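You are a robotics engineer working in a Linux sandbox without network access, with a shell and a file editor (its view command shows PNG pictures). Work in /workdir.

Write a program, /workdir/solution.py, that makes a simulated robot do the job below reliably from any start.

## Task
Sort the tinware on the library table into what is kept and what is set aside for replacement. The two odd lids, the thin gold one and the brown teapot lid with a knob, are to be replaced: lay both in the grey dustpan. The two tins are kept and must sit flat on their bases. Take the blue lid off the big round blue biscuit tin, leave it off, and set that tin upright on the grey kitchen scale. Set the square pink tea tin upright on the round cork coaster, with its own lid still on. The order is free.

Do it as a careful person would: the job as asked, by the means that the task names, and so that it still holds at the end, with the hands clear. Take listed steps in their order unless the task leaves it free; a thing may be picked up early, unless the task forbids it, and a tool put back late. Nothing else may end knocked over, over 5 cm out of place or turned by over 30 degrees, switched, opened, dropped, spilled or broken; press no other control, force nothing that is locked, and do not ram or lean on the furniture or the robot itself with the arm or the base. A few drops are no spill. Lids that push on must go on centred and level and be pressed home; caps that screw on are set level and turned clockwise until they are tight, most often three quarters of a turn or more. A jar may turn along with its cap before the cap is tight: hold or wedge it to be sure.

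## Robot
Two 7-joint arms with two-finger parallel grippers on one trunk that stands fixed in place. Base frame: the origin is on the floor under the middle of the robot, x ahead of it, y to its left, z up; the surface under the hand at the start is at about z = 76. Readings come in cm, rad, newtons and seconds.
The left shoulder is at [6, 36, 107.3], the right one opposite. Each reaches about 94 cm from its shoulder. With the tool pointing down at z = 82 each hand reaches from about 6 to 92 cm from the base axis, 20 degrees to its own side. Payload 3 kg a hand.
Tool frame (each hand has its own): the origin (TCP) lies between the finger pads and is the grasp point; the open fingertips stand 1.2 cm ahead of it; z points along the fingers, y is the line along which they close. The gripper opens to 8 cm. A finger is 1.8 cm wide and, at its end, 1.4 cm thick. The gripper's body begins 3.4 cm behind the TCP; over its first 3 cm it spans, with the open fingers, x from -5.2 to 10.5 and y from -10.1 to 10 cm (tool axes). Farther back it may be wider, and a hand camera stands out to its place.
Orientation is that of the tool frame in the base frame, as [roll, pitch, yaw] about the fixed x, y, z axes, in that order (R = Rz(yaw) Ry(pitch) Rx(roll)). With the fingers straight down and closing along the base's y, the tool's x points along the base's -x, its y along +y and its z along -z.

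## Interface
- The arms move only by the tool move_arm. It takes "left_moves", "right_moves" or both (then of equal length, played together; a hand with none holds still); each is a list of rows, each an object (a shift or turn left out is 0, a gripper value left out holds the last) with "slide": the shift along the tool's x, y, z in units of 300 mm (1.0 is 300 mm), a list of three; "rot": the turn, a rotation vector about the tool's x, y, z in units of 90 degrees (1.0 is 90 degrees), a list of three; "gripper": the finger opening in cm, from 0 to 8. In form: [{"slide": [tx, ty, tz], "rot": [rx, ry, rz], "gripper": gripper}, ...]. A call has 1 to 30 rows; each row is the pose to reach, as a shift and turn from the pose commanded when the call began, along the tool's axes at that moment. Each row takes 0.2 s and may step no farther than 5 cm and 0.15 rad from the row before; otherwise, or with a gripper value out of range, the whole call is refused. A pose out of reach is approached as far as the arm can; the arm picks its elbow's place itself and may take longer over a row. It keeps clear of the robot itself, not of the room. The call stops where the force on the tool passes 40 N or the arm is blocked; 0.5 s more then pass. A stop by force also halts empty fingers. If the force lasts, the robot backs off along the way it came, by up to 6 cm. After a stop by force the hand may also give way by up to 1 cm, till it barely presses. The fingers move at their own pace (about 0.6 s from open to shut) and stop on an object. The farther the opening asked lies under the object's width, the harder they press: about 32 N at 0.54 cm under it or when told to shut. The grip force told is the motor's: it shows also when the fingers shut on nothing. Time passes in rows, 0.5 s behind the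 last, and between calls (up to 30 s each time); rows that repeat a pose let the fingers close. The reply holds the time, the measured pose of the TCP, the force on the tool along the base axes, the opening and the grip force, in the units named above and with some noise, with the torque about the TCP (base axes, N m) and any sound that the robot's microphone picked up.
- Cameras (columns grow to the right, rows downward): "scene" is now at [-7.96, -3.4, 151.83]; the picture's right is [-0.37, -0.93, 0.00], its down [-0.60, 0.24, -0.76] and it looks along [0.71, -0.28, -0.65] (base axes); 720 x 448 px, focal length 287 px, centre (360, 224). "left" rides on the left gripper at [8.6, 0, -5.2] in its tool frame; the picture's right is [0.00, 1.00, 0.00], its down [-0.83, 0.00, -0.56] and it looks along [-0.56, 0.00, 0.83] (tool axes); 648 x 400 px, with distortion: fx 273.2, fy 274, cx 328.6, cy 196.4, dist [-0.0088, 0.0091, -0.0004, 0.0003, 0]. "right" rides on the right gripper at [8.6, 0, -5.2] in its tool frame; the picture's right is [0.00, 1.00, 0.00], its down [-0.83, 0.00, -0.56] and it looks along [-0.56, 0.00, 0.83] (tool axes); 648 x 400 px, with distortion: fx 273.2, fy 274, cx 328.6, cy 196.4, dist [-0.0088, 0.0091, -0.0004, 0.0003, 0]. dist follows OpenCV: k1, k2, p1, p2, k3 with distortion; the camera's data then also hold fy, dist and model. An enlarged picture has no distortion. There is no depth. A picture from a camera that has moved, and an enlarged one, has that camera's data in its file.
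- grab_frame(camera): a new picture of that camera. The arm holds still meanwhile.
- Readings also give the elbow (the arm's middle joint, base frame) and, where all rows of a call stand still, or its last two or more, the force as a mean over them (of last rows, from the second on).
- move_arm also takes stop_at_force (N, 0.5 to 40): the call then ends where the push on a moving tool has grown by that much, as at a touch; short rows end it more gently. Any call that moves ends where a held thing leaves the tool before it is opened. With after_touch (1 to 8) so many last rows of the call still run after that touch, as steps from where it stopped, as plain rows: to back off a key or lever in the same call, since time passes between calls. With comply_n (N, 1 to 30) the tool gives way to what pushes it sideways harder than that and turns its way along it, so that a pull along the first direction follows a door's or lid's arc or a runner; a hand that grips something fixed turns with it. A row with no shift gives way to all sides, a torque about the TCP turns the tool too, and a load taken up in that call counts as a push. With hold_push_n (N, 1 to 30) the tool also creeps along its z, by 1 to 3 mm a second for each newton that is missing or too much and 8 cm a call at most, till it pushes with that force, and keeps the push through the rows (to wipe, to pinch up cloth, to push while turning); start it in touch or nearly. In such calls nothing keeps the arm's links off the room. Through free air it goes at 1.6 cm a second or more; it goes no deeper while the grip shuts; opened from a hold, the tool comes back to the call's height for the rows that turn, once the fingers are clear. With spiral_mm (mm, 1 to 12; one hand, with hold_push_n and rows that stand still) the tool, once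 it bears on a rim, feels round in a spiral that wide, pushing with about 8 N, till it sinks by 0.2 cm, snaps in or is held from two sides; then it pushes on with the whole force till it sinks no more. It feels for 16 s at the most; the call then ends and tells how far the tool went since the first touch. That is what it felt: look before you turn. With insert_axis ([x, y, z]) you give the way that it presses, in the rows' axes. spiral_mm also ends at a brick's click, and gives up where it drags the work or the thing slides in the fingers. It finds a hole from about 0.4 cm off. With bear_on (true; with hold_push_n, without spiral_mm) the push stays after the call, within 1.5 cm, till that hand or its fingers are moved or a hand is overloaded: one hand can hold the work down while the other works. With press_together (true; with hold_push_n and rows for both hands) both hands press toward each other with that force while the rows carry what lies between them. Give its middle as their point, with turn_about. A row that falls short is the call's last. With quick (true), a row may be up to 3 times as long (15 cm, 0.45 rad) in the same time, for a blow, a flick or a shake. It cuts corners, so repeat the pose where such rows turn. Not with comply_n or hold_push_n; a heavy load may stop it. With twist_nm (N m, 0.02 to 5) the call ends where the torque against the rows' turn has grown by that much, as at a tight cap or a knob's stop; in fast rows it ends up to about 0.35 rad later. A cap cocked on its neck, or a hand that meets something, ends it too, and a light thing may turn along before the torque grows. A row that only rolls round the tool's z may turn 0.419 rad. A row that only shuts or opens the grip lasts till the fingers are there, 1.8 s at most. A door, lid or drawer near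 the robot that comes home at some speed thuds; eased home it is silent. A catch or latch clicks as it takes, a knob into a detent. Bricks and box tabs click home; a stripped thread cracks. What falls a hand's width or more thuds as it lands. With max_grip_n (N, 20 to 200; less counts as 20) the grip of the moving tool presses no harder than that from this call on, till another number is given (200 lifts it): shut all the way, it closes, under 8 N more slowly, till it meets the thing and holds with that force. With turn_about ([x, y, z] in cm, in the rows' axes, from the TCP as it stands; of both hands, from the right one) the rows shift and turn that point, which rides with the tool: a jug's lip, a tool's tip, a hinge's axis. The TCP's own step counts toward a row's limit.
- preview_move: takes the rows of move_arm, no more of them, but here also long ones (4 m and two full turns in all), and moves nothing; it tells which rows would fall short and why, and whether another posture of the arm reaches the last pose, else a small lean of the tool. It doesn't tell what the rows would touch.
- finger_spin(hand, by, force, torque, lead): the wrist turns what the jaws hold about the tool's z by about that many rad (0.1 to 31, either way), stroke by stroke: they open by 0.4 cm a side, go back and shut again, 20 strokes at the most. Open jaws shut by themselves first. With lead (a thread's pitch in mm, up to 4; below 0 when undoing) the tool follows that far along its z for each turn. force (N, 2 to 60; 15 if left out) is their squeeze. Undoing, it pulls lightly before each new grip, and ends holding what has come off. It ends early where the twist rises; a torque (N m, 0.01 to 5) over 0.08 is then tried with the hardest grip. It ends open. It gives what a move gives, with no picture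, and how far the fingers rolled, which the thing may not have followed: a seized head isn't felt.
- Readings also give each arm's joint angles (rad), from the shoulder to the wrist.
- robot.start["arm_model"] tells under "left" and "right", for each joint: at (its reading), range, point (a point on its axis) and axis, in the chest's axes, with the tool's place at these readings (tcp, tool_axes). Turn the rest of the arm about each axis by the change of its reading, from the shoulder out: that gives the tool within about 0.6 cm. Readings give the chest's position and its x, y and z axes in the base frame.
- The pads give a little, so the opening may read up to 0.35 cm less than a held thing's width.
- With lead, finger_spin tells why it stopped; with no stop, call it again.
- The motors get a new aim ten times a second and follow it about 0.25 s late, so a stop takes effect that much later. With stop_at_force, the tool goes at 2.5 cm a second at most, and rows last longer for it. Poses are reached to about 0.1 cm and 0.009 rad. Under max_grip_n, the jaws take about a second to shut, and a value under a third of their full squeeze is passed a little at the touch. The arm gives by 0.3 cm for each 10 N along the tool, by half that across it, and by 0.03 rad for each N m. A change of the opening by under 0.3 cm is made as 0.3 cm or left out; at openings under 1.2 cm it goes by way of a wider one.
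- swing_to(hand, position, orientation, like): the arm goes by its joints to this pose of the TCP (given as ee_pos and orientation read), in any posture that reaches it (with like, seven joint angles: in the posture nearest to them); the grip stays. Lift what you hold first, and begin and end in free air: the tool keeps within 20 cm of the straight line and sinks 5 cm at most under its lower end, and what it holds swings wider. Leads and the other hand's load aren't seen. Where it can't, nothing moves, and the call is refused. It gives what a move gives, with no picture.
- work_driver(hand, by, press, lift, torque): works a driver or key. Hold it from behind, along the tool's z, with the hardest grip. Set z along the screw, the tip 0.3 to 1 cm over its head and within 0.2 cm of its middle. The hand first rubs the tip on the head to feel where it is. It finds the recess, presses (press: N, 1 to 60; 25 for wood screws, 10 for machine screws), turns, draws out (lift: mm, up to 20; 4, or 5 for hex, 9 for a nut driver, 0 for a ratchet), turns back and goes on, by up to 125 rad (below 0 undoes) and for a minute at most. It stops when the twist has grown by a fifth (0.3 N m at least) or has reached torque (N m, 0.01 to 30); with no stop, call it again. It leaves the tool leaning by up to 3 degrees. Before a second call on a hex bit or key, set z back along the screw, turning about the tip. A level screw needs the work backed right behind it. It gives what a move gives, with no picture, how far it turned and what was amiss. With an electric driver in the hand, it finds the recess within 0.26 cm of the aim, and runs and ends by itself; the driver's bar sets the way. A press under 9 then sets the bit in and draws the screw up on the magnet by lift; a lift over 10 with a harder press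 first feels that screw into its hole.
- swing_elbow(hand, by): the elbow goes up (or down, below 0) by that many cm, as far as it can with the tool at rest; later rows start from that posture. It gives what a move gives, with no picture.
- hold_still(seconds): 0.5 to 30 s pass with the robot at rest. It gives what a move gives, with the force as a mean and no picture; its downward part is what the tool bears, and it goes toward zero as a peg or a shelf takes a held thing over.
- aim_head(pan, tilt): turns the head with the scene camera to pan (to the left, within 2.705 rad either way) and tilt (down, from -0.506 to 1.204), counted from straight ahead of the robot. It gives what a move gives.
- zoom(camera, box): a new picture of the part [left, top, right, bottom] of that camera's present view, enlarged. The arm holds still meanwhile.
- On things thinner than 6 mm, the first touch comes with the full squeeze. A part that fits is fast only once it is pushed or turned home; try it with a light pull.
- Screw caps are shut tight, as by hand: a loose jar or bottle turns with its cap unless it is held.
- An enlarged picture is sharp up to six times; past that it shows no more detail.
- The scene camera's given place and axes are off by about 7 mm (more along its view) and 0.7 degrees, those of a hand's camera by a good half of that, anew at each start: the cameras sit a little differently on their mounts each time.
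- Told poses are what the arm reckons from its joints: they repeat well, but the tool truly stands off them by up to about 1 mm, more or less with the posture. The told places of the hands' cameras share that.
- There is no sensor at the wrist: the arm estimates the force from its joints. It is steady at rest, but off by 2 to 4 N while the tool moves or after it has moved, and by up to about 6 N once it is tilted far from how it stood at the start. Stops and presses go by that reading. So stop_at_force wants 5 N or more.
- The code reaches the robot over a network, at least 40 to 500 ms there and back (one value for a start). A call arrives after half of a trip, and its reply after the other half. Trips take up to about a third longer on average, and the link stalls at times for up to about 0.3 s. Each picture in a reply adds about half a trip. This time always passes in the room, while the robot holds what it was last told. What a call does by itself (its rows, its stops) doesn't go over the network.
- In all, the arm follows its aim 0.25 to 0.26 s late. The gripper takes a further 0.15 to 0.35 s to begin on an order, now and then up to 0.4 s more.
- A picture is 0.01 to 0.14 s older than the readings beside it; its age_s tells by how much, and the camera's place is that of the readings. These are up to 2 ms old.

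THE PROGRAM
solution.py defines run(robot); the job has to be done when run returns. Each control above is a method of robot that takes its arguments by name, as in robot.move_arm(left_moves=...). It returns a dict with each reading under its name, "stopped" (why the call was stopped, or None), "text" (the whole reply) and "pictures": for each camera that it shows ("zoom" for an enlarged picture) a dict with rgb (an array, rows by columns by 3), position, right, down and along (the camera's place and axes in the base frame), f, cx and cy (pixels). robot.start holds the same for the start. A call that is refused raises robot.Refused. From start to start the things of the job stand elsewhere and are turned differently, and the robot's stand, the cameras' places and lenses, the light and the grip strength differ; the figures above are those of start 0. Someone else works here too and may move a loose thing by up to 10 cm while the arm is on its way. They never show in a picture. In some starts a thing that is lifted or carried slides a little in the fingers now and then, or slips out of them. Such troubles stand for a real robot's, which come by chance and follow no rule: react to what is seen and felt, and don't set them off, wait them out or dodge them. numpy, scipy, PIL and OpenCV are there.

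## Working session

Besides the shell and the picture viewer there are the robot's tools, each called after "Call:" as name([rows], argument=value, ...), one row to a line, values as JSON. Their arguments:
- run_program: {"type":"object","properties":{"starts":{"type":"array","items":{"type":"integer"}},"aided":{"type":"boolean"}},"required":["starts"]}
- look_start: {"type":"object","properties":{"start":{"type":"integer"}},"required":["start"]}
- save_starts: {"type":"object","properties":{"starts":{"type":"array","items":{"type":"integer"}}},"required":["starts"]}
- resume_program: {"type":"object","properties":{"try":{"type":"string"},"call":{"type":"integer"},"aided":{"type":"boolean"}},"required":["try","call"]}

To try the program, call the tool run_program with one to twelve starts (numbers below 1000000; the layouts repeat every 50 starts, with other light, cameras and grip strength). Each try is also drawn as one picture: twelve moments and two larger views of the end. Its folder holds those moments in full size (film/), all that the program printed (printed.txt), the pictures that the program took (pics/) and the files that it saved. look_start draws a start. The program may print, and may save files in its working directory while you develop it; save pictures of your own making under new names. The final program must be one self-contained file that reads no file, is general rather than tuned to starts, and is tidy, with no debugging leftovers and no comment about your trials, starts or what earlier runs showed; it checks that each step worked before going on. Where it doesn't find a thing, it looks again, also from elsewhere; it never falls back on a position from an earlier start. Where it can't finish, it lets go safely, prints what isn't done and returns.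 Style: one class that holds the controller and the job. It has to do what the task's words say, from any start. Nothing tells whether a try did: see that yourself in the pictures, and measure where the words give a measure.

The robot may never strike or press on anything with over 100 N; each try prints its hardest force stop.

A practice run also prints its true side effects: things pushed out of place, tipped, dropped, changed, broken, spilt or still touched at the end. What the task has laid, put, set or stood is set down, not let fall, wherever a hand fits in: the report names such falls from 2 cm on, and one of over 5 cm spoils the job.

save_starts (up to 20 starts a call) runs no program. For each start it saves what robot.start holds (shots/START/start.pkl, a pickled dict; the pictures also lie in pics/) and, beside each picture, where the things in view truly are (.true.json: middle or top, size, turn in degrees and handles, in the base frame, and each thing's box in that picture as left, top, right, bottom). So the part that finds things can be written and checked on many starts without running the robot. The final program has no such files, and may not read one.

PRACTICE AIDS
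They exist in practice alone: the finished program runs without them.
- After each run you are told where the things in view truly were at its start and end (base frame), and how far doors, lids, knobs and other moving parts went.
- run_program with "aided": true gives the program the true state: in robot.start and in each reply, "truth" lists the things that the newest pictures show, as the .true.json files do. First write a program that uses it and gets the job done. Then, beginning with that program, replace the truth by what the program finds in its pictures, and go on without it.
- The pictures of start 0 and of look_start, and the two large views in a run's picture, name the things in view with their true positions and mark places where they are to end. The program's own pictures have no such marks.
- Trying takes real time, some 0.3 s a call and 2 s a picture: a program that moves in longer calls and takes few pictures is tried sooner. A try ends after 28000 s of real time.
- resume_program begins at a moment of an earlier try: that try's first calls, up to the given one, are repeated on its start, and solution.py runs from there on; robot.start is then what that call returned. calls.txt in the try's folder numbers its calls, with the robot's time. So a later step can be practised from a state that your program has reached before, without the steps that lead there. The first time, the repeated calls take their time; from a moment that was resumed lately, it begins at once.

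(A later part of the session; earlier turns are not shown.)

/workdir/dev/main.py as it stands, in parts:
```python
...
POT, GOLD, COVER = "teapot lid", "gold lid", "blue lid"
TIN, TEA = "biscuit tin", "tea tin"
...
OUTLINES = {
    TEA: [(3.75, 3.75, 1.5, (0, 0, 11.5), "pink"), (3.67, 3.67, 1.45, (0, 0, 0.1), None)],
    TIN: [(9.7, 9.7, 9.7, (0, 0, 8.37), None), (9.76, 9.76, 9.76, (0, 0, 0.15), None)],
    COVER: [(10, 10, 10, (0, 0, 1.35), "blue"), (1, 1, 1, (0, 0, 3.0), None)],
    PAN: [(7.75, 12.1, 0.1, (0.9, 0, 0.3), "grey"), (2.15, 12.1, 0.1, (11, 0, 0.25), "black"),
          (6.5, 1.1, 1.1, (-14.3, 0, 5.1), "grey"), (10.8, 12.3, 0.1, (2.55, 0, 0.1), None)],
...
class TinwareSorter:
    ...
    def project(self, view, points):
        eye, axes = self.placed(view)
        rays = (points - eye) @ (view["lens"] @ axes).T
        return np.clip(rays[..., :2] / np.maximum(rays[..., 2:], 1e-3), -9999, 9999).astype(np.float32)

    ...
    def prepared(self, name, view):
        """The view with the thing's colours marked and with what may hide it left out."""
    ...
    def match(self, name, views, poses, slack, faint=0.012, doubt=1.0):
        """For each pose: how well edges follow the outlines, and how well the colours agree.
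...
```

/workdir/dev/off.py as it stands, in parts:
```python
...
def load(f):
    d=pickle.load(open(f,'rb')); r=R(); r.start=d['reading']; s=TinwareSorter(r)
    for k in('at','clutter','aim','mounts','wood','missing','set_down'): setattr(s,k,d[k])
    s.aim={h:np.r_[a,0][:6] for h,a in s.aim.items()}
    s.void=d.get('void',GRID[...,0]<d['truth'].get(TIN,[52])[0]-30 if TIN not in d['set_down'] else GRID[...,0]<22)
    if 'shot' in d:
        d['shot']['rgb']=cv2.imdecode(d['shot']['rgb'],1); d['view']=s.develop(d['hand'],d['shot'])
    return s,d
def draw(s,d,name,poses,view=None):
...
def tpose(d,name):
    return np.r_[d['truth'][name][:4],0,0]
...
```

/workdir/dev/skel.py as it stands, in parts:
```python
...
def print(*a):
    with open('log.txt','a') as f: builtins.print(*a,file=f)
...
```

Call:
run_program(starts=[251,252,253,254,257,258,259,260,261,264,266,267], aided=true)

```text
start 251: the program ran to its end; ended at 343 s after 166 calls; force stops 0; side effects: none; picture: runs/032_start251/film.png
truly, at the start (base frame, cm): wax tin lid middle [50.2, 19.0, 85.2], turned -90.0 degrees; dustpan top [39.8, -36.6, 76.5], turned 96.0 degrees; teapot lid middle [64.6, -11.6, 78.0], turned -113.0 degrees; biscuit tin middle [57.0, 20.0, 80.2], turned -90.0 degrees; kitchen scale pan top [89.8, 9.0, 77.8], turned -90.0 degrees; tea tin middle [34.2, 12.1, 81.6], turned 64.0 degrees; coaster middle [59.8, 2.0, 76.3], turned -76.0 degrees; mug middle [69.0, -26.0, 80.7], turned -70.0 degrees; lid middle [57.0, 20.0, 84.8], turned -90.0 degrees; kettle lid middle [92.4, -25.6, 97.5], turned to -0.0 degrees (shut 0.0, open 82.0); kettle switch middle [81.7, -28.1, 79.8], turned to 0.0 degrees (shut 0.0, open 14.0); milk jug middle [85.0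, -11.0, 81.0], turned 90.0 degrees; mug middle [74.0, -40.0, 80.7], turned -120.0 degrees; teaspoon middle [59.0, -37.0, 76.7], turned -85.0 degrees; kitchen scale tare button middle [79.4, 3.5, 77.9], slid to -0.0 (shut 0.0, open 0.2); kettle middle [91.7, -28.3, 87.4], turned -105.0 degrees
truly, at the end (base frame, cm): wax tin lid middle [35.0, -36.7, 76.8], turned -90.0 degrees; dustpan top [39.8, -36.6, 76.5], turned 96.0 degrees; teapot lid middle [44.7, -35.7, 78.4], turned -83.0 degrees; biscuit tin middle [90.4, 9.6, 82.0], turned -94.0 degrees; kitchen scale pan top [89.8, 9.0, 77.8], turned -90.0 degrees; tea tin middle [59.9, 1.6, 82.2], turned 60.0 degrees; coaster middle [59.8, 2.0, 76.3], turned -77.0 degrees; lid middle [51.1, 44.0, 77.7], turned -90.0 degrees; dustpan middle [40.2, -40.4, 79.2], turned 96.0 degrees; water jug middle [68.0, -79.0, 86.5], turned 70.0 degrees; book middle [66.0, -58.0, 77.5], turned -179.0 degrees; book middle [67.0, 66.0, 77.5], turned 38.0 degrees
truly, parts that move: kettle lid turns from 0 (shut) to 82 (open) degrees: -0 at the start, -0 to -0 on the way, -0 at the end; kettle switch turns from 0 (shut) to 14 (open) degrees: 0 at the start, 0 to 0 on the way, 0 at the end; kitchen scale tare button slides from 0 (shut) to 2 (open) mm: -0 at the start, -0 to -0 on the way, -0 at the end; middle table drawer slides from 0 (shut) to 281 (open) mm: 0 at the start, 0 to 0 on the way, 0 at the end; left table drawer slides from 0 (shut) to 281 (open) mm: 0 at the start, 0 to 0 on the way, 0 at the end; right table drawer slides from 0 (shut) to 281 (open) mm: 0 at the start, 0 to 0 on the way, 0 at the end
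The tinware is sorted.

start 252: the program ran to its end; ended at 333 s after 168 calls; force stops 0; side effects: none; picture: runs/032_start252/film.png
truly, at the start (base frame, cm): wax tin lid middle [50.2, 9.0, 85.2], turned -90.0 degrees; dustpan top [42.0, -37.0, 76.5], turned -90.0 degrees; teapot lid middle [68.9, -19.7, 78.0], turned 111.0 degrees; biscuit tin middle [57.0, 10.0, 80.2], turned -90.0 degrees; kitchen scale pan top [89.8, -1.0, 77.8], turned -90.0 degrees; tea tin middle [36.5, 7.3, 81.6], turned -162.0 degrees; coaster middle [65.1, -7.2, 76.3], turned -179.0 degrees; mug middle [69.0, -36.0, 80.7], turned -70.0 degrees; lid middle [36.5, 7.3, 86.7], turned -162.0 degrees; lid middle [57.0, 10.0, 84.8], turned -90.0 degrees; dustpan middle [42.0, -33.2, 79.2], turned -90.0 degrees; teaspoon middle [59.0, -47.0, 76.7], turned -85.0 degrees; kettle switch middle [81.7, -38.1, 79.8], turned to 0.0 degrees (shut 0.0, open 14.0); mug middle [74.0, -50.0, 80.7], turned -120.0 degrees; kettle lid middle [92.4, -35.6, 97.5], turned to -0.0 degrees (shut 0.0, open 82.0); milk jug middle [85.0, -21.0, 81.0], turned 90.0 degrees
truly, at the end (base frame, cm): wax tin lid middle [47.1, -37.7, 76.8], turned -91.0 degrees; dustpan top [42.0, -37.0, 76.5], turned -90.0 degrees; teapot lid middle [36.9, -37.5, 78.4], turned 141.0 degrees; biscuit tin middle [88.6, 0.6, 82.0], turned -66.0 degrees; kitchen scale pan top [89.8, -1.0, 77.8], turned -90.0 degrees; tea tin middle [65.1, -7.4, 82.2], turned -165.0 degrees; coaster middle [65.1, -7.2, 76.3], turned -179.0 degrees; teaspoon middle [59.0, -47.0, 76.7], turned -85.0 degrees; dustpan middle [42.0, -33.2, 79.2], turned -90.0 degrees; book middle [66.0, -68.0, 77.5], turned -179.0 degrees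; book middle [67.0, 56.0, 77.5], turned 38.0 degrees; lid middle [51.0, 34.0, 77.7], turned -90.0 degrees
truly, parts that move: kettle switch turns from 0 (shut) to 14 (open) degrees: 0 at the start, 0 to 0 on the way, 0 at the end; kettle lid turns from 0 (shut) to 82 (open) degrees: -0 at the start, -0 to -0 on the way, -0 at the end; kitchen scale tare button slides from 0 (shut) to 2 (open) mm: -0 at the start, -0 to -0 on the way, -0 at the end; middle table drawer slides from 0 (shut) to 281 (open) mm: 0 at the start, 0 to 0 on the way, 0 at the end; left table drawer slides from 0 (shut) to 281 (open) mm: 0 at the start, 0 to 0 on the way, 0 at the end; right table drawer slides from 0 (shut) to 281 (open) mm: 0 at the start, 0 to 0 on the way, 0 at the end
The tinware is sorted.

start 253: the program ran to its end; ended at 344 s after 167 calls; force stops 0; side effects: none; picture: runs/032_start253/film.png
truly, at the start (base frame, cm): wax tin lid middle [45.2, 14.0, 85.2], turned -90.0 degrees; dustpan top [38.0, -36.9, 76.5], turned -91.0 degrees; teapot lid middle [56.5, -14.2, 78.0], turned -4.0 degrees; biscuit tin middle [52.0, 15.0, 80.2], turned -90.0 degrees; kitchen scale pan top [84.8, 4.0, 77.8], turned -90.0 degrees; tea tin middle [34.9, -4.9, 81.6], turned 6.0 degrees; coaster middle [59.8, -2.2, 76.3], turned 85.0 degrees; mug middle [64.0, -31.0, 80.7], turned -70.0 degrees; lid middle [52.0, 15.0, 84.8], turned -90.0 degrees; teaspoon middle [54.0, -42.0, 76.7], turned -85.0 degrees; mug middle [69.0, -45.0, 80.7], turned -120.0 degrees; kettle switch middle [76.7, -33.1, 79.8], turned to 0.0 degrees (shut 0.0, open 14.0); kettle lid middle [87.4, -30.6, 97.5], turned to -0.0 degrees (shut 0.0, open 82.0); dustpan middle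 [38.1, -33.1, 79.2], turned -91.0 degrees; milk jug middle [80.0, -16.0, 81.0], turned 90.0 degrees; lid middle [34.9, -4.9, 86.7], turned 6.0 degrees
truly, at the end (base frame, cm): wax tin lid middle [43.0, -37.5, 76.8], turned -91.0 degrees; dustpan top [38.0, -36.9, 76.5], turned -91.0 degrees; teapot lid middle [33.1, -37.2, 78.4], turned -3.0 degrees; biscuit tin middle [85.2, 4.2, 82.0], turned -83.0 degrees; tea tin middle [59.6, -2.2, 82.2], turned 15.0 degrees; coaster middle [59.8, -2.2, 76.3], turned 85.0 degrees; book middle [61.0, -63.0, 77.5], turned -179.0 degrees; book middle [62.0, 61.0, 77.5], turned 38.0 degrees; lid middle [46.0, 39.0, 77.7], turned -90.0 degrees; teaspoon middle [54.0, -42.0, 76.7], turned -85.0 degrees; dustpan middle [38.1, -33.1, 79.2], turned -91.0 degrees; water jug middle [63.0, -84.0, 86.5], turned 70.0 degrees; right table drawer middle [41.1, -58.3, 65.3], slid to 0.0 (shut 0.0, open 28.1)
truly, parts that move: kettle switch turns from 0 (shut) to 14 (open) degrees: 0 at the start, 0 to 0 on the way, 0 at the end; kettle lid turns from 0 (shut) to 82 (open) degrees: -0 at the start, -0 to -0 on the way, -0 at the end; right table drawer slides from 0 (shut) to 281 (open) mm: 0 at the start, 0 to 0 on the way, 0 at the end; kitchen scale tare button slides from 0 (shut) to 2 (open) mm: -0 at the start, -0 to -0 on the way, -0 at the end; middle table drawer slides from 0 (shut) to 281 (open) mm: 0 at the start, 0 to 0 on the way, 0 at the end; left table drawer slides from 0 (shut) to 281 (open) mm: 0 at the start, 0 to 0 on the way, 0 at the end
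The tinware is sorted.

start 254: the program ran to its end; ended at 365 s after 183 calls; force stops 0; side effects: none; picture: runs/032_start254/film.png
truly, at the start (base frame, cm): wax tin lid middle [50.2, 19.0, 85.2], turned -90.0 degrees; dustpan top [42.0, -27.0, 76.5], turned -90.0 degrees; teapot lid middle [66.6, -12.5, 78.0], turned 109.0 degrees; biscuit tin middle [57.0, 20.0, 80.2], turned -90.0 degrees; kitchen scale pan top [89.8, 9.0, 77.8], turned -90.0 degrees; tea tin middle [42.4, 4.4, 81.6], turned -89.0 degrees; coaster middle [65.5, 1.5, 76.3], turned 9.0 degrees; lid middle [57.0, 20.0, 84.8], turned -90.0 degrees; lid middle [42.4, 4.4, 86.7], turned -89.0 degrees; mug middle [69.0, -26.0, 80.7], turned -70.0 degrees; dustpan middle [42.0, -23.2, 79.2], turned -90.0 degrees; teaspoon middle [59.0, -37.0, 76.7], turned -85.0 degrees; mug middle [74.0, -40.0, 80.7], turned -120.0 degrees; kettle lid middle [92.4, -25.6, 97.5], turned to -0.0 degrees (shut 0.0, open 82.0); kettle switch middle [81.7, -28.1, 79.8], turned to 0.0 degrees (shut 0.0, open 14.0); milk jug middle [85.0, -11.0, 81.0], turned 90.0 degrees
truly, at the end (base frame, cm): wax tin lid middle [47.1, -26.6, 76.8], turned -90.0 degrees; dustpan top [42.0, -27.0, 76.5], turned -90.0 degrees; teapot lid middle [37.1, -27.6, 78.4], turned 63.0 degrees; biscuit tin middle [90.3, 9.3, 82.0], turned -94.0 degrees; tea tin middle [65.6, 1.3, 82.2], turned -90.0 degrees; coaster middle [65.5, 1.5, 76.3], turned 9.0 degrees; lid middle [51.0, 43.9, 77.7], turned -91.0 degrees; water jug middle [68.0, -79.0, 86.5], turned 70.0 degrees; book middle [66.0, -58.0, 77.5], turned -179.0 degrees; book middle [67.0, 66.0, 77.5], turned 38.0 degrees
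truly, parts that move: kettle lid turns from 0 (shut) to 82 (open) degrees: -0 at the start, -0 to -0 on the way, -0 at the end; kettle switch turns from 0 (shut) to 14 (open) degrees: 0 at the start, 0 to 0 on the way, 0 at the end; middle table drawer slides from 0 (shut) to 281 (open) mm: 0 at the start, 0 to 0 on the way, 0 at the end; kitchen scale tare button slides from 0 (shut) to 2 (open) mm: -0 at the start, -0 to -0 on the way, -0 at the end; left table drawer slides from 0 (shut) to 281 (open) mm: 0 at the start, 0 to 0 on the way, 0 at the end; right table drawer slides from 0 (shut) to 281 (open) mm: 0 at the start, 0 to 0 on the way, 0 at the end
The tinware is sorted.

start 257: the program ran to its end; ended at 320 s after 170 calls; force stops 0; side effects: none; picture: runs/032_start257/film.png
truly, at the start (base frame, cm): wax tin lid middle [50.2, 9.0, 85.2], turned -90.0 degrees; dustpan top [42.0, -40.6, 76.5], turned -86.0 degrees; teapot lid middle [64.5, -20.8, 78.0], turned -175.0 degrees; biscuit tin middle [57.0, 10.0, 80.2], turned -90.0 degrees; kitchen scale pan top [89.8, -1.0, 77.8], turned -90.0 degrees; tea tin middle [38.3, -3.4, 81.6], turned -128.0 degrees; coaster middle [67.0, -9.0, 76.3], turned -90.0 degrees; lid middle [57.0, 10.0, 84.8], turned -90.0 degrees; mug middle [69.0, -36.0, 80.7], turned -70.0 degrees; dustpan middle [41.7, -36.8, 79.2], turned -86.0 degrees; teaspoon middle [59.0, -47.0, 76.7], turned -85.0 degrees; lid middle [38.3, -3.4, 86.7], turned -128.0 degrees; mug middle [74.0, -50.0, 80.7], turned -120.0 degrees; kettle switch middle [81.7, -38.1, 79.8], turned to 0.0 degrees (shut 0.0, open 14.0); kettle lid middle [92.4, -35.6, 97.5], turned to -0.0 degrees (shut 0.0, open 82.0); milk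 jug middle [85.0, -21.0, 81.0], turned 90.0 degrees
truly, at the end (base frame, cm): wax tin lid middle [47.0, -40.9, 76.8], turned -91.0 degrees; dustpan top [42.0, -40.6, 76.5], turned -86.0 degrees; teapot lid middle [37.0, -41.5, 78.4], turned -160.0 degrees; biscuit tin middle [88.5, 0.5, 82.0], turned -94.0 degrees; tea tin middle [66.9, -9.4, 82.2], turned -135.0 degrees; coaster middle [67.0, -9.0, 76.3], turned -90.0 degrees; dustpan middle [41.7, -36.8, 79.2], turned -86.0 degrees; teaspoon middle [59.0, -47.0, 76.7], turned -85.0 degrees; book middle [66.0, -68.0, 77.5], turned -179.0 degrees; book middle [67.0, 56.0, 77.5], turned 38.0 degrees; lid middle [50.8, 34.1, 77.7], turned -90.0 degrees
truly, parts that move: kettle switch turns from 0 (shut) to 14 (open) degrees: 0 at the start, 0 to 0 on the way, 0 at the end; kettle lid turns from 0 (shut) to 82 (open) degrees: -0 at the start, -0 to -0 on the way, -0 at the end; middle table drawer slides from 0 (shut) to 281 (open) mm: 0 at the start, 0 to 0 on the way, 0 at the end; kitchen scale tare button slides from 0 (shut) to 2 (open) mm: -0 at the start, -0 to -0 on the way, -0 at the end; left table drawer slides from 0 (shut) to 281 (open) mm: 0 at the start, 0 to 0 on the way, 0 at the end; right table drawer slides from 0 (shut) to 281 (open) mm: 0 at the start, 0 to 0 on the way, 0 at the end
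The tinware is sorted.

start 258: the program ran to its end; ended at 361 s after 170 calls; force stops 0; side effects: none; picture: runs/032_start258/film.png
truly, at the start (base frame, cm): wax tin lid middle [50.2, 19.0, 85.2], turned -90.0 degrees; dustpan top [42.0, -27.0, 76.5], turned -90.0 degrees; teapot lid middle [68.1, -12.3, 78.0], turned 96.0 degrees; biscuit tin middle [57.0, 20.0, 80.2], turned -90.0 degrees; kitchen scale pan top [89.8, 9.0, 77.8], turned -90.0 degrees; tea tin middle [33.1, 1.9, 81.6], turned -174.0 degrees; coaster middle [65.0, 1.8, 76.3], turned 2.0 degrees; mug middle [69.0, -26.0, 80.7], turned -70.0 degrees; lid middle [57.0, 20.0, 84.8], turned -90.0 degrees; teaspoon middle [59.0, -37.0, 76.7], turned -85.0 degrees; mug middle [74.0, -40.0, 80.7], turned -120.0 degrees; dustpan middle [42.0, -23.2, 79.2], turned -90.0 degrees; kettle switch middle [81.7, -28.1, 79.8], turned to 0.0 degrees (shut 0.0, open 14.0); kettle lid middle [92.4, -25.6, 97.5], turned to -0.0 degrees (shut 0.0, open 82.0); milk jug middle [85.0, -11.0, 81.0], turned 90.0 degrees; kettle middle [91.6, -28.3, 87.4], turned -105.0 degrees
truly, at the end (base frame, cm): wax tin lid middle [47.2, -27.4, 76.8], turned -92.0 degrees; dustpan top [42.0, -27.0, 76.5], turned -90.0 degrees; teapot lid middle [35.6, -30.5, 78.4], turned 37.0 degrees; biscuit tin middle [90.3, 9.6, 82.0], turned -94.0 degrees; tea tin middle [65.0, 1.8, 82.2], turned -165.0 degrees; coaster middle [65.0, 1.8, 76.3], turned 2.0 degrees; lid middle [50.9, 44.1, 77.7], turned -90.0 degrees; water jug middle [68.0, -79.0, 86.5], turned 70.0 degrees; book middle [66.0, -58.0, 77.5], turned -179.0 degrees; book middle [67.0, 66.0, 77.5], turned 38.0 degrees
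truly, parts that move: kettle switch turns from 0 (shut) to 14 (open) degrees: 0 at the start, 0 to 0 on the way, 0 at the end; kettle lid turns from 0 (shut) to 82 (open) degrees: -0 at the start, -0 to -0 on the way, -0 at the end; middle table drawer slides from 0 (shut) to 281 (open) mm: 0 at the start, 0 to 0 on the way, 0 at the end; kitchen scale tare button slides from 0 (shut) to 2 (open) mm: -0 at the start, -0 to -0 on the way, -0 at the end; right table drawer slides from 0 (shut) to 281 (open) mm: 0 at the start, 0 to 0 on the way, 0 at the end; left table drawer slides from 0 (shut) to 281 (open) mm: 0 at the start, 0 to 0 on the way, 0 at the end
The tinware is sorted.

start 259: the program ran to its end; ended at 368 s after 176 calls; force stops 0; side effects: none; picture: runs/032_start259/film.png
truly, at the start (base frame, cm): wax tin lid middle [45.2, 14.0, 85.2], turned -90.0 degrees; dustpan top [37.0, -32.0, 76.5], turned -90.0 degrees; teapot lid middle [58.0, -17.0, 78.0], turned -90.0 degrees; biscuit tin middle [52.0, 15.0, 80.2], turned -90.0 degrees; kitchen scale pan top [84.8, 4.0, 77.8], turned -90.0 degrees; tea tin middle [45.2, -3.0, 81.6], turned 24.0 degrees; coaster middle [59.2, -6.1, 76.3], turned 180.0 degrees; lid middle [52.0, 15.0, 84.8], turned -90.0 degrees; mug middle [64.0, -31.0, 80.7], turned -70.0 degrees; kettle lid middle [87.4, -30.6, 97.5], turned to -0.0 degrees (shut 0.0, open 82.0); lid middle [45.2, -3.0, 86.7], turned 24.0 degrees; mug middle [69.0, -45.0, 80.7], turned -120.0 degrees; teaspoon middle [54.0, -42.0, 76.7], turned -85.0 degrees; kettle switch middle [76.7, -33.1, 79.8], turned to 0.0 degrees (shut 0.0, open 14.0); kitchen scale tare button middle [74.4, -1.5, 77.9], slid to -0.0 (shut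 0.0, open 0.2); dustpan middle [37.0, -28.2, 79.2], turned -90.0 degrees
truly, at the end (base frame, cm): wax tin lid middle [42.0, -32.4, 76.8], turned -91.0 degrees; dustpan top [37.0, -32.0, 76.5], turned -90.0 degrees; teapot lid middle [31.9, -32.4, 78.4], turned -105.0 degrees; biscuit tin middle [85.1, 4.4, 82.0], turned -86.0 degrees; tea tin middle [58.8, -6.3, 82.2], turned 30.0 degrees; coaster middle [59.2, -6.1, 76.3], turned 180.0 degrees; book middle [61.0, -63.0, 77.5], turned -179.0 degrees; book middle [62.0, 61.0, 77.5], turned 38.0 degrees; lid middle [46.0, 39.0, 77.7], turned -90.0 degrees; teaspoon middle [54.0, -42.0, 76.7], turned -85.0 degrees; water jug middle [63.0, -84.0, 86.5], turned 70.0 degrees; dustpan middle [37.0, -28.2, 79.2], turned -90.0 degrees; right table drawer middle [41.1, -58.3, 65.3], slid to 0.0 (shut 0.0, open 28.1)
truly, parts that move: kettle lid turns from 0 (shut) to 82 (open) degrees: -0 at the start, -0 to -0 on the way, -0 at the end; kettle switch turns from 0 (shut) to 14 (open) degrees: 0 at the start, 0 to 0 on the way, 0 at the end; kitchen scale tare button slides from 0 (shut) to 2 (open) mm: -0 at the start, -0 to -0 on the way, -0 at the end; right table drawer slides from 0 (shut) to 281 (open) mm: 0 at the start, 0 to 0 on the way, 0 at the end; middle table drawer slides from 0 (shut) to 281 (open) mm: 0 at the start, 0 to 0 on the way, 0 at the end; left table drawer slides from 0 (shut) to 281 (open) mm: 0 at the start, 0 to 0 on the way, 0 at the end
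The tinware is sorted.

start 260: the program ran to its end; ended at 372 s after 189 calls; force stops 0; side effects: none; picture: runs/032_start260/film.png
truly, at the start (base frame, cm): wax tin lid middle [45.2, 14.0, 85.2], turned -90.0 degrees; dustpan top [37.0, -32.0, 76.5], turned -90.0 degrees; teapot lid middle [55.5, -17.9, 78.0], turned -9.0 degrees; biscuit tin middle [52.0, 15.0, 80.2], turned -90.0 degrees; kitchen scale pan top [84.8, 4.0, 77.8], turned -90.0 degrees; tea tin middle [28.9, -3.1, 81.6], turned 118.0 degrees; coaster middle [60.2, -5.2, 76.3], turned 82.0 degrees; lid middle [52.0, 15.0, 84.8], turned -90.0 degrees; mug middle [64.0, -31.0, 80.7], turned -70.0 degrees; dustpan middle [37.0, -28.2, 79.2], turned -90.0 degrees; lid middle [28.9, -3.1, 86.7], turned 118.0 degrees; teaspoon middle [54.0, -42.0, 76.7], turned -85.0 degrees; desk lamp middle [89.1, 44.0, 98.8], turned -78.0 degrees; kettle switch middle [76.7, -33.1, 79.8], turned to 0.0 degrees (shut 0.0, open 14.0); mug middle [69.0, -45.0, 80.7], turned -120.0 degrees; milk jug middle [80.0, -16.0, 81.0], turned 90.0 degrees
truly, at the end (base frame, cm): wax tin lid middle [42.1, -32.6, 76.8], turned -90.0 degrees; dustpan top [37.0, -32.0, 76.5], turned -90.0 degrees; teapot lid middle [32.2, -32.5, 78.4], turned -9.0 degrees; biscuit tin middle [85.2, 4.4, 82.0], turned -84.0 degrees; tea tin middle [60.4, -5.3, 82.2], turned 105.0 degrees; coaster middle [60.2, -5.2, 76.3], turned 82.0 degrees; book middle [61.0, -63.0, 77.5], turned -179.0 degrees; book middle [62.0, 61.0, 77.5], turned 38.0 degrees; lid middle [46.0, 38.9, 77.7], turned -90.0 degrees; teaspoon middle [54.0, -42.0, 76.7], turned -85.0 degrees; water jug middle [63.0, -84.0, 86.5], turned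 70.0 degrees; dustpan middle [37.0, -28.2, 79.2], turned -90.0 degrees; right table drawer middle [41.1, -58.3, 65.3], slid to 0.0 (shut 0.0, open 28.1)
truly, parts that move: kettle switch turns from 0 (shut) to 14 (open) degrees: 0 at the start, 0 to 0 on the way, 0 at the end; right table drawer slides from 0 (shut) to 281 (open) mm: 0 at the start, 0 to 0 on the way, 0 at the end; kitchen scale tare button slides from 0 (shut) to 2 (open) mm: -0 at the start, -0 to -0 on the way, -0 at the end; middle table drawer slides from 0 (shut) to 281 (open) mm: 0 at the start, 0 to 0 on the way, 0 at the end; left table drawer slides from 0 (shut) to 281 (open) mm: 0 at the start, 0 to 0 on the way, 0 at the end; kettle lid turns from 0 (shut) to 82 (open) degrees: -0 at the start, -0 to -0 on the way, -0 at the end
The tinware is sorted.

start 261: the program ran to its end; ended at 394 s after 166 calls; force stops 0; side effects: none; picture: runs/032_start261/film.png
truly, at the start (base frame, cm): wax tin lid middle [45.2, 14.0, 85.2], turned -90.0 degrees; dustpan top [36.1, -31.7, 76.5], turned 95.0 degrees; teapot lid middle [58.0, -17.0, 78.0], turned -90.0 degrees; biscuit tin middle [52.0, 15.0, 80.2], turned -90.0 degrees; kitchen scale pan top [84.8, 4.0, 77.8], turned -90.0 degrees; tea tin middle [33.3, -2.1, 81.6], turned -138.0 degrees; coaster middle [59.6, -2.9, 76.3], turned 93.0 degrees; lid middle [52.0, 15.0, 84.8], turned -90.0 degrees; mug middle [64.0, -31.0, 80.7], turned -70.0 degrees; kettle lid middle [87.4, -30.6, 97.5], turned to -0.0 degrees (shut 0.0, open 82.0); kettle switch middle [76.7, -33.1, 79.8], turned to 0.0 degrees (shut 0.0, open 14.0); milk jug middle [80.0, -16.0, 81.0], turned 90.0 degrees; mug middle [69.0, -45.0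, 80.7], turned -120.0 degrees; kettle middle [86.6, -33.3, 87.4], turned -105.0 degrees; teaspoon middle [54.0, -42.0, 76.7], turned -85.0 degrees; lid middle [33.3, -2.1, 86.7], turned -138.0 degrees
truly, at the end (base frame, cm): wax tin lid middle [30.8, -31.3, 76.8], turned -105.0 degrees; dustpan top [36.1, -31.7, 76.5], turned 95.0 degrees; teapot lid middle [42.1, -27.5, 78.4], turned -90.0 degrees; biscuit tin middle [85.3, 4.2, 82.0], turned -86.0 degrees; tea tin middle [59.6, -2.8, 82.2], turned -135.0 degrees; coaster middle [59.6, -2.9, 76.3], turned 93.0 degrees; book middle [61.0, -63.0, 77.5], turned -179.0 degrees; book middle [62.0, 61.0, 77.5], turned 38.0 degrees; lid middle [46.0, 39.1, 77.7], turned -90.0 degrees; teaspoon middle [54.0, -42.0, 76.7], turned -85.0 degrees; water jug middle [63.0, -84.0, 86.5], turned 70.0 degrees; dustpan middle [36.4, -35.5, 79.2], turned 95.0 degrees; right table drawer middle [41.1, -58.3, 65.3], slid to 0.0 (shut 0.0, open 28.1)
truly, parts that move: kettle lid turns from 0 (shut) to 82 (open) degrees: -0 at the start, -0 to -0 on the way, -0 at the end; kettle switch turns from 0 (shut) to 14 (open) degrees: 0 at the start, 0 to 0 on the way, 0 at the end; right table drawer slides from 0 (shut) to 281 (open) mm: 0 at the start, 0 to 0 on the way, 0 at the end; kitchen scale tare button slides from 0 (shut) to 2 (open) mm: -0 at the start, -0 to -0 on the way, -0 at the end; middle table drawer slides from 0 (shut) to 281 (open) mm: 0 at the start, 0 to 0 on the way, 0 at the end; left table drawer slides from 0 (shut) to 281 (open) mm: 0 at the start, 0 to 0 on the way, 0 at the end
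The tinware is sorted.

start 264: the program ran to its end; ended at 370 s after 164 calls; force stops 0; side effects: none; picture: runs/032_start264/film.png
truly, at the start (base frame, cm): wax tin lid middle [45.2, 9.0, 85.2], turned -90.0 degrees; dustpan top [37.0, -37.0, 76.5], turned -90.0 degrees; teapot lid middle [64.7, -21.9, 78.0], turned 95.0 degrees; biscuit tin middle [52.0, 10.0, 80.2], turned -90.0 degrees; kitchen scale pan top [84.8, -1.0, 77.8], turned -90.0 degrees; tea tin middle [34.4, -4.4, 81.6], turned -107.0 degrees; coaster middle [57.0, -9.0, 76.3], turned 76.0 degrees; mug middle [64.0, -36.0, 80.7], turned -70.0 degrees; kettle lid middle [87.4, -35.6, 97.5], turned to -0.0 degrees (shut 0.0, open 82.0); lid middle [52.0, 10.0, 84.8], turned -90.0 degrees; kettle switch middle [76.7, -38.1, 79.8], turned to 0.0 degrees (shut 0.0, open 14.0); mug middle [69.0, -50.0, 80.7], turned -120.0 degrees; milk jug middle [80.0, -21.0, 81.0], turned 90.0 degrees; kettle middle [86.7, -38.3, 87.4], turned -105.0 degrees; teaspoon middle [54.0, -47.0, 76.7], turned -85.0 degrees; dustpan middle [37.0, -33.2, 79.2], turned -90.0 degrees
truly, at the end (base frame, cm): wax tin lid middle [42.3, -37.4, 76.8], turned -90.0 degrees; dustpan top [37.0, -37.0, 76.5], turned -90.0 degrees; teapot lid middle [32.6, -37.6, 78.4], turned 19.0 degrees; biscuit tin middle [85.1, -0.4, 82.0], turned -57.0 degrees; tea tin middle [56.8, -8.9, 82.2], turned -105.0 degrees; coaster middle [57.0, -9.0, 76.3], turned 76.0 degrees; teaspoon middle [54.0, -47.0, 76.7], turned -85.0 degrees; book middle [61.0, -68.0, 77.5], turned -179.0 degrees; book middle [62.0, 56.0, 77.5], turned 38.0 degrees; dustpan middle [37.0, -33.2, 79.2], turned -90.0 degrees; lid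 middle [45.8, 34.1, 77.7], turned -90.0 degrees; felt dauber middle [68.0, 72.0, 78.9], turned -90.0 degrees; right table drawer middle [41.1, -63.3, 65.3], slid to 0.0 (shut 0.0, open 28.1); water jug middle [63.0, -89.0, 86.5], turned 70.0 degrees
truly, parts that move: kettle lid turns from 0 (shut) to 82 (open) degrees: -0 at the start, -0 to -0 on the way, -0 at the end; kettle switch turns from 0 (shut) to 14 (open) degrees: 0 at the start, 0 to 0 on the way, 0 at the end; right table drawer slides from 0 (shut) to 281 (open) mm: 0 at the start, 0 to 0 on the way, 0 at the end; kitchen scale tare button slides from 0 (shut) to 2 (open) mm: -0 at the start, -0 to -0 on the way, -0 at the end; middle table drawer slides from 0 (shut) to 281 (open) mm: 0 at the start, 0 to 0 on the way, 0 at the end; left table drawer slides from 0 (shut) to 281 (open) mm: 0 at the start, 0 to 0 on the way, 0 at the end
The tinware is sorted.

start 266: the program ran to its end; ended at 336 s after 165 calls; force stops 0; side effects: none; picture: runs/032_start266/film.png
truly, at the start (base frame, cm): wax tin lid middle [50.2, 9.0, 85.2], turned -90.0 degrees; dustpan top [39.4, -33.9, 76.5], turned 91.0 degrees; teapot lid middle [66.9, -20.6, 78.0], turned -166.0 degrees; biscuit tin middle [57.0, 10.0, 80.2], turned -90.0 degrees; kitchen scale pan top [89.8, -1.0, 77.8], turned -90.0 degrees; tea tin middle [37.7, -8.6, 81.6], turned -100.0 degrees; coaster middle [65.5, -7.3, 76.3], turned 180.0 degrees; lid middle [57.0, 10.0, 84.8], turned -90.0 degrees; mug middle [69.0, -36.0, 80.7], turned -70.0 degrees; kettle lid middle [92.4, -35.6, 97.5], turned to -0.0 degrees (shut 0.0, open 82.0); lid middle [37.7, -8.6, 86.7], turned -100.0 degrees; kettle switch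 middle [81.7, -38.1, 79.8], turned to 0.0 degrees (shut 0.0, open 14.0); mug middle [74.0, -50.0, 80.7], turned -120.0 degrees; teaspoon middle [59.0, -47.0, 76.7], turned -85.0 degrees; milk jug middle [85.0, -21.0, 81.0], turned 90.0 degrees; kitchen scale tare button middle [79.4, -6.5, 77.9], slid to -0.0 (shut 0.0, open 0.2)
truly, at the end (base frame, cm): wax tin lid middle [34.6, -33.5, 76.8], turned -94.0 degrees; dustpan top [39.4, -33.9, 76.5], turned 91.0 degrees; teapot lid middle [44.3, -33.3, 78.4], turned -136.0 degrees; biscuit tin middle [88.8, 0.8, 82.0], turned -94.0 degrees; tea tin middle [65.6, -7.3, 82.2], turned -105.0 degrees; coaster middle [65.5, -7.3, 76.3], turned 180.0 degrees; teaspoon middle [59.0, -47.0, 76.7], turned -85.0 degrees; dustpan middle [39.5, -37.7, 79.2], turned 91.0 degrees; book middle [66.0, -68.0, 77.5], turned -179.0 degrees; book middle [67.0, 56.0, 77.5], turned 38.0 degrees; lid middle [51.2, 34.0, 77.7], turned -90.0 degrees
truly, parts that move: kettle lid turns from 0 (shut) to 82 (open) degrees: -0 at the start, -0 to -0 on the way, -0 at the end; kettle switch turns from 0 (shut) to 14 (open) degrees: 0 at the start, 0 to 0 on the way, 0 at the end; kitchen scale tare button slides from 0 (shut) to 2 (open) mm: -0 at the start, -0 to -0 on the way, -0 at the end; middle table drawer slides from 0 (shut) to 281 (open) mm: 0 at the start, 0 to 0 on the way, 0 at the end; left table drawer slides from 0 (shut) to 281 (open) mm: 0 at the start, 0 to 0 on the way, 0 at the end; right table drawer slides from 0 (shut) to 281 (open) mm: 0 at the start, 0 to 0 on the way, 0 at the end
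The tinware is sorted.

start 267: the program ran to its end; ended at 313 s after 163 calls; force stops 0; side effects: none; picture: runs/032_start267/film.png
truly, at the start (base frame, cm): wax tin lid middle [50.2, 9.0, 85.2], turned -90.0 degrees; dustpan top [42.0, -37.0, 76.5], turned -90.0 degrees; teapot lid middle [67.9, -20.9, 78.0], turned 17.0 degrees; biscuit tin middle [57.0, 10.0, 80.2], turned -90.0 degrees; kitchen scale pan top [89.8, -1.0, 77.8], turned -90.0 degrees; tea tin middle [49.5, -9.6, 81.6], turned -179.0 degrees; coaster middle [67.0, -9.0, 76.3], turned -90.0 degrees; lid middle [57.0, 10.0, 84.8], turned -90.0 degrees; lid middle [49.5, -9.6, 86.7], turned -179.0 degrees; dustpan middle [42.0, -33.2, 79.2], turned -90.0 degrees; mug middle [69.0, -36.0, 80.7], turned -70.0 degrees; teaspoon middle [59.0, -47.0, 76.7], turned -85.0 degrees; kitchen scale tare button middle [79.4, -6.5, 77.9], slid to -0.0 (shut 0.0, open 0.2); mug middle [74.0, -50.0, 80.7], turned -120.0 degrees; book middle [67.0, 56.0, 77.5], turned 38.0 degrees; kitchen scale middle [88.0, -1.0, 76.9], turned -90.0 degrees
truly, at the end (base frame, cm): wax tin lid middle [47.5, -37.4, 76.8], turned -91.0 degrees; dustpan top [42.0, -37.0, 76.5], turned -90.0 degrees; teapot lid middle [37.1, -37.3, 78.4], turned 167.0 degrees; biscuit tin middle [88.5, 0.9, 82.0], turned -94.0 degrees; tea tin middle [66.7, -8.6, 82.2], turned 180.0 degrees; coaster middle [67.0, -9.0, 76.3], turned -90.0 degrees; teaspoon middle [59.0, -47.0, 76.7], turned -85.0 degrees; dustpan middle [42.0, -33.2, 79.2], turned -90.0 degrees; book middle [66.0, -68.0, 77.5], turned -179.0 degrees; book middle [67.0, 56.0, 77.5], turned 38.0 degrees; lid middle [51.0, 34.1, 77.7], turned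 -90.0 degrees
truly, parts that move: kitchen scale tare button slides from 0 (shut) to 2 (open) mm: -0 at the start, -0 to -0 on the way, -0 at the end; kettle switch turns from 0 (shut) to 14 (open) degrees: 0 at the start, 0 to 0 on the way, 0 at the end; middle table drawer slides from 0 (shut) to 281 (open) mm: 0 at the start, 0 to 0 on the way, 0 at the end; right table drawer slides from 0 (shut) to 281 (open) mm: 0 at the start, 0 to 0 on the way, 0 at the end; kettle lid turns from 0 (shut) to 82 (open) degrees: -0 at the start, -0 to -0 on the way, -0 at the end; left table drawer slides from 0 (shut) to 281 (open) mm: 0 at the start, 0 to 0 on the way, 0 at the end
The tinware is sorted.
```

```bash
cd /workdir && python3 dev/sum.py 032 | cut -c1-230
```

```text
== 032_start251
   STOP left at [56.83, 19.89, 88.22, -0.26, -0.0, 0.0] to [57.04, 19.99, 87.2, -0.26, -0.0, 0.0] row 17 the force on the tool changed by as much as was asked call 76 approach blue lid
   END gold [0.4, 4.8] z76.3 teapot [0.4, -5.0] z76.3 blue [-31.6, -41.6] z76.0 biscuit [0.6, 0.6] z77.8 tea [0.4, 0.0] z76.6 tealid [0.0, 0.0, 9.8]
   plans gold:l2 teapot:r2 blue:l0 biscuit:l5 tea:r-0 | touches 0.28 -0.21 0.02 -0.12 -0.01 0.32 0.01 | previews failed 0
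== 032_start252
   approach True ([-0.06, -0.1, 0.0],) shows 0.36 0.31 0.49 call 55
   SWING swing_elbow right None [-1.4, -0.6, 0.6, 2.4, 0.4, 1.2, -0.7] -> [-1.0, -0.5, 0.3, 2.4, 0.1, 1.1, -0.5] [38.04, -62.06, 109.94] call 165
   SWING swing_to right None [-1.0, -0.5, 0.3, 2.4, 0.1, 1.1, -0.5] -> [-0.3, -0.5, -0.3, 2.4, -0.1, 1.1, -0.3] [38.0, -61.98, 110.01] call 166
   END gold [0.7, 5.1] z76.3 teapot [0.5, -5.1] z76.3 blue [-45.8, -20.8] z76.0 biscuit [-1.2, 1.6] z77.8 tea [0.0, 0.2] z76.6 tealid [0.0, 0.0, 9.8]
   plans gold:r2 teapot:r5 blue:l0 biscuit:l68 tea:r0 | touches 0.28 -0.19 0.12 -0.13 -0.04 -0.17 0.18 | previews failed 0
== 032_start253
   SWING swing_elbow right None [-1.2, -0.5, 0.5, 2.4, 0.2, 1.2, -0.6] -> [-1.1, -0.5, 0.3, 2.4, 0.2, 1.1, -0.5] [37.69, -61.95, 109.85] call 164
   SWING swing_to right None [-1.1, -0.5, 0.3, 2.4, 0.2, 1.1, -0.5] -> [-0.3, -0.5, -0.3, 2.4, -0.1, 1.1, -0.3] [38.01, -61.99, 110.05] call 165
   END gold [0.5, 5.0] z76.3 teapot [0.4, -4.9] z76.3 blue [-39.3, -34.7] z76.0 biscuit [0.4, 0.2] z77.8 tea [-0.0, 0.2] z76.6 tealid [0.0, 0.0, 9.8]
   plans gold:r1 teapot:l3 blue:l0 biscuit:l3 tea:r0 | touches 0.35 -0.02 0.04 -0.15 -0.06 0.29 -0.26 | previews failed 0
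== 032_start254
   !! moved teapot lid [66.6, -12.5, 76.0, 1.9, 0.0] [74.3, -10.6, 76.0, 1.88, 0.0] call 54 approach teapot lid
   approach False ([-7.63, -1.79, 0.0],) shows 0.59 0.67 0.02 call 55
   SWING swing_elbow right None [-2.6, 0.9, 2.2, 2.4, -0.7, 1.4, 0.2] -> [-2.8, 0.7, 2.3, 2.4, -0.5, 1.3, 0.1] [37.88, -62.09, 109.96] call 66
   SWING swing_to right None [-2.8, 0.7, 2.3, 2.4, -0.5, 1.3, 0.1] -> [-0.3, -0.5, -0.4, 2.4, -0.2, 1.2, -0.2] [37.97, -62.0, 109.96] call 67
   FIND teapot lid LEAN 5s [0.0, 0.0] right True 0.64 ([0.16, -0.1, 0.0],) call 67 survey
   END gold [-0.4, 5.1] z76.3 teapot [0.6, -4.9] z76.3 blue [-31.8, -41.6] z76.0 biscuit [0.5, 0.3] z77.8 tea [0.1, -0.2] z76.6 tealid [0.0, 0.0, 9.8]
   plans gold:r3 teapot:l6 teapot:r13 blue:l0 biscuit:l5 tea:l0 | touches 0.23 -0.28 0.04 -0.12 0.12 0.25 0.01 | previews failed 0
== 032_start257
   SWING swing_elbow right None [-1.4, -0.6, 0.7, 2.4, 0.4, 1.2, -0.7] -> [-1.1, -0.5, 0.4, 2.4, 0.2, 1.2, -0.5] [37.87, -61.96, 109.85] call 167
   SWING swing_to right None [-1.1, -0.5, 0.4, 2.4, 0.2, 1.2, -0.5] -> [-0.3, -0.5, -0.3, 2.4, -0.1, 1.1, -0.3] [38.01, -62.02, 110.08] call 168
   END gold [0.6, 5.0] z76.3 teapot [0.5, -5.1] z76.3 blue [-30.9, -40.0] z76.0 biscuit [-1.3, 1.5] z77.8 tea [0.4, -0.1] z76.6 tealid [0.0, 0.0, 9.8]
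   plans gold:r3 teapot:r4 blue:l0 biscuit:l60 tea:r-0 | touches 0.31 -0.10 0.09 -0.12 -0.05 -0.04 0.17 | previews failed 0
== 032_start258
   SWING swing_elbow right None [-1.3, -0.5, 0.5, 2.4, 0.3, 1.2, -0.6] -> [-1.1, -0.5, 0.4, 2.4, 0.2, 1.1, -0.6] [38.0, -62.07, 109.83] call 167
   SWING swing_to right None [-1.1, -0.5, 0.4, 2.4, 0.2, 1.1, -0.6] -> [-0.3, -0.5, -0.3, 2.4, -0.1, 1.1, -0.3] [38.04, -62.01, 110.01] call 168
   END gold [0.4, 5.2] z76.3 teapot [3.5, -6.4] z76.3 blue [-31.7, -41.7] z76.0 biscuit [0.5, 0.6] z77.8 tea [0.0, 0.0] z76.6 tealid [0.0, 0.0, 9.8]
   plans gold:r1 teapot:l8 blue:l0 biscuit:l5 tea:r0 | touches 0.39 0.22 0.08 -0.10 -0.03 0.16 0.23 | previews failed 1
== 032_start259
   !! moved teapot lid [57.7, -17.0, 76.0, -1.57, 0.0] [53.7, -16.7, 76.0, -1.57, 0.0] call 52 approach teapot lid
   approach False ([4.03, -0.41, 0.0],) shows 0.56 0.00 call 52
   SWING swing_elbow right None [-1.3, -0.5, 0.5, 2.4, 0.3, 1.2, -0.6] -> [-1.1, -0.5, 0.4, 2.4, 0.2, 1.2, -0.5] [38.05, -61.91, 110.06] call 63
   SWING swing_to right None [-1.1, -0.5, 0.4, 2.4, 0.2, 1.2, -0.5] -> [-0.3, -0.5, -0.3, 2.4, -0.1, 1.1, -0.3] [37.96, -61.94, 110.02] call 64
   FIND teapot lid LEAN 10s [0.0, 0.0] right True 0.39 ([-0.1, 0.03, 0.0],) call 64 survey
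   approach True ([-0.02, -0.03, 0.0],) shows 0.39 0.40 0.46 call 73
   FIND coaster scene False 0.38 ([-0.09, -0.03, 0.0],) call 176 survey
   END gold [0.4, 5.0] z76.3 teapot [0.4, -5.1] z76.3 blue [-37.2, -36.6] z76.0 biscuit [0.3, 0.4] z77.8 tea [0.4, 0.2] z76.6 tealid [0.0, 0.0, 9.8]
   plans gold:r1 teapot:l1 teapot:r7 blue:l0 biscuit:l3 tea:r-0 | touches 0.34 -0.25 0.12 -0.11 -0.02 0.06 -0.30 | previews failed 0
== 032_start260
   approach False ([-0.09, 0.05, 0.0], 'yaw', -0.3) shows 0.89 0.30 call 133
   approach False ([0.0, 0.04, 0.0], 'yaw', -0.5) shows 0.88 0.87 0.21 call 145
   END gold [0.6, 5.1] z76.3 teapot [0.5, -4.8] z76.3 blue [-38.4, -35.4] z76.0 biscuit [0.4, 0.4] z77.8 tea [-0.1, -0.2] z76.6 tealid [0.0, 0.0, 9.8]
   plans gold:r3 teapot:l0 blue:l0 biscuit:l3 tea:l-0 tea:r0 tea:r1 | touches 0.27 0.01 0.25 -0.13 -0.05 0.16 -0.04 | previews failed 0
== 032_start261
   END gold [0.9, 5.2] z76.3 teapot [3.7, -6.3] z76.4 blue [-37.6, -36.8] z76.0 biscuit [0.5, 0.2] z77.8 tea [0.1, -0.0] z76.6 tealid [0.0, 0.0, 9.8]
   plans gold:l1 teapot:l2 blue:l0 biscuit:l3 tea:l-0 | touches 0.43 -0.14 0.16 -0.13 -0.03 0.11 -0.08 | previews failed 0
== 032_start264
   END gold [0.4, 5.3] z76.3 teapot [0.6, -4.4] z76.3 blue [-50.3, -14.2] z76.0 biscuit [0.3, 0.6] z77.8 tea [0.0, 0.2] z76.6 tealid [0.0, 0.0, 9.8]
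   plans gold:r1 teapot:r25 blue:l0 biscuit:r4 tea:l0 | touches 0.32 -0.37 0.02 -0.08 -0.01 -0.17 -0.32 | previews failed 2
== 032_start266
   END gold [0.5, 4.8] z76.3 teapot [0.5, -4.9] z76.3 blue [-30.5, -39.8] z76.0 biscuit [-1.0, 1.8] z77.8 tea [-0.1, -0.0] z76.6 tealid [0.0, 0.0, 9.8]
   plans gold:l2 teapot:r2 blue:l0 biscuit:l68 tea:l0 | touches 0.27 -0.06 0.00 -0.12 -0.04 0.05 -0.11 | previews failed 0
== 032_start267
   SWING swing_elbow right None [-1.2, -0.5, 0.5, 2.4, 0.2, 1.2, -0.6] -> [-1.0, -0.5, 0.3, 2.4, 0.1, 1.2, -0.5] [38.08, -61.97, 110.14] call 160
   SWING swing_to right None [-1.0, -0.5, 0.3, 2.4, 0.1, 1.2, -0.5] -> [-0.4, -0.4, -0.3, 2.4, -0.1, 1.1, -0.3] [38.04, -61.98, 109.99] call 161
   END gold [0.4, 5.5] z76.3 teapot [0.3, -4.9] z76.3 blue [-30.5, -39.7] z76.0 biscuit [-1.3, 1.9] z77.8 tea [-0.4, -0.3] z76.6 tealid [0.0, 0.0, 9.8]
   plans gold:r1 teapot:r11 blue:l0 biscuit:l40 tea:r0 | touches 0.27 -0.50 0.04 -0.22 0.01 -0.24 -0.24 | previews failed 0
```

```bash
cd /workdir && ls runs/032_start260/view_1[2-5]*.pkl runs/032_start252/view_05*.pkl | tr '\n' ' '; python3 - <<'EOF'
import sys; sys.path.insert(0,'/workdir/dev')
from off import *
ims=[]
for f,name in (('runs/032_start260/view_133.pkl',TEA),('runs/032_start260/view_145.pkl',TEA),('runs/032_start252/view_050.pkl',POT),('runs/032_start252/view_052.pkl',POT)):
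    s,d=load(f); v=s.prepared(name,d['view']); p=tpose(d,name)
    print(f,s.match(name,[v],p[None],0.15,doubt=0.1),s.wood[d['hand']])
    im=draw(s,d,name,[p],v); col=OUTLINES[name][0][4]
    u=s.project(v,p[:3]+OUTLINES[name][0][3]+np.array([[1.5,0,0],[-1.5,0,0],[0,1.5,0],[0,-1.5,0],[2.5,0,0],[-2.5,0,0]])).astype(int)
    print([np.round(v['tone'][min(max(b,0),399),min(max(a,0),647)],2).tolist() for a,b in u])
    ims.append(im)
cv2.imwrite('/tmp/a.png',np.vstack([np.hstack(ims[:2]),np.hstack(ims[2:])]))
EOF
```

```text
runs/032_start252/view_050.pkl runs/032_start252/view_052.pkl runs/032_start252/view_055.pkl runs/032_start260/view_131.pkl runs/032_start260/view_133.pkl runs/032_start260/view_140.pkl runs/032_start260/view_142.pkl runs/032_start260/view_145.pkl runs/032_start260/view_153.pkl runs/032_start260/view_155.pkl runs/032_start260/view_158.pkl runs/032_start260/view_133.pkl (array([0.8655355]), array([0.27135755])) [5.102517 4.633877 4.163185]
[[0.6700000166893005, 0.019999999552965164, 0.8700000047683716], [0.6600000262260437, -0.05000000074505806, 0.9200000166893005], [0.6800000071525574, 0.17000000178813934, 0.7699999809265137], [0.6600000262260437, -0.05000000074505806, 0.9200000166893005], [0.6600000262260437, -0.05000000074505806, 0.9200000166893005], [0.6700000166893005, 0.03999999910593033, 0.8600000143051147]]
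runs/032_start260/view_145.pkl (array([0.23813669]), array([1.])) [4.834675 4.381748 3.909358]
[[0.44999998807907104, 0.5400000214576721, -0.2199999988079071], [0.46000000834465027, 0.14000000059604645, 0.9200000166893005], [0.41999998688697815, 0.5699999928474426, -0.11999999731779099], [0.5, 0.5699999928474426, -0.20000000298023224], [0.49000000953674316, 0.5199999809265137, -0.30000001192092896], [0.38999998569488525, 0.3400000035762787, -1.7300000190734863]]
runs/032_start252/view_050.pkl (array([0.34221522]), array([1.])) [5.0521927 4.630687  4.1341   ]
[[-0.05999999865889549, 0.009999999776482582, -0.6200000047683716], [-0.05999999865889549, -0.009999999776482582, -0.38999998569488525], [-0.029999999329447746, -0.009999999776482582, -0.3700000047683716], [0.07999999821186066, 0.03999999910593033, -0.33000001311302185], [-0.03999999910593033, 0.019999999552965164, -0.4399999976158142], [-0.019999999552965164, -0.009999999776482582, -0.30000001192092896]]
runs/032_start252/view_052.pkl (array([0.30640492]), array([1.])) [5.0521927 4.630687  4.1341   ]
[[-0.07000000029802322, 0.009999999776482582, -0.8999999761581421], [-0.07999999821186066, -0.009999999776482582, -0.6100000143051147], [-0.07999999821186066, -0.009999999776482582, -0.6100000143051147], [-0.10000000149011612, 0.0, -0.7300000190734863], [-0.03999999910593033, -0.009999999776482582, -0.6800000071525574], [-0.07000000029802322, -0.019999999552965164, -0.5199999809265137]]
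```

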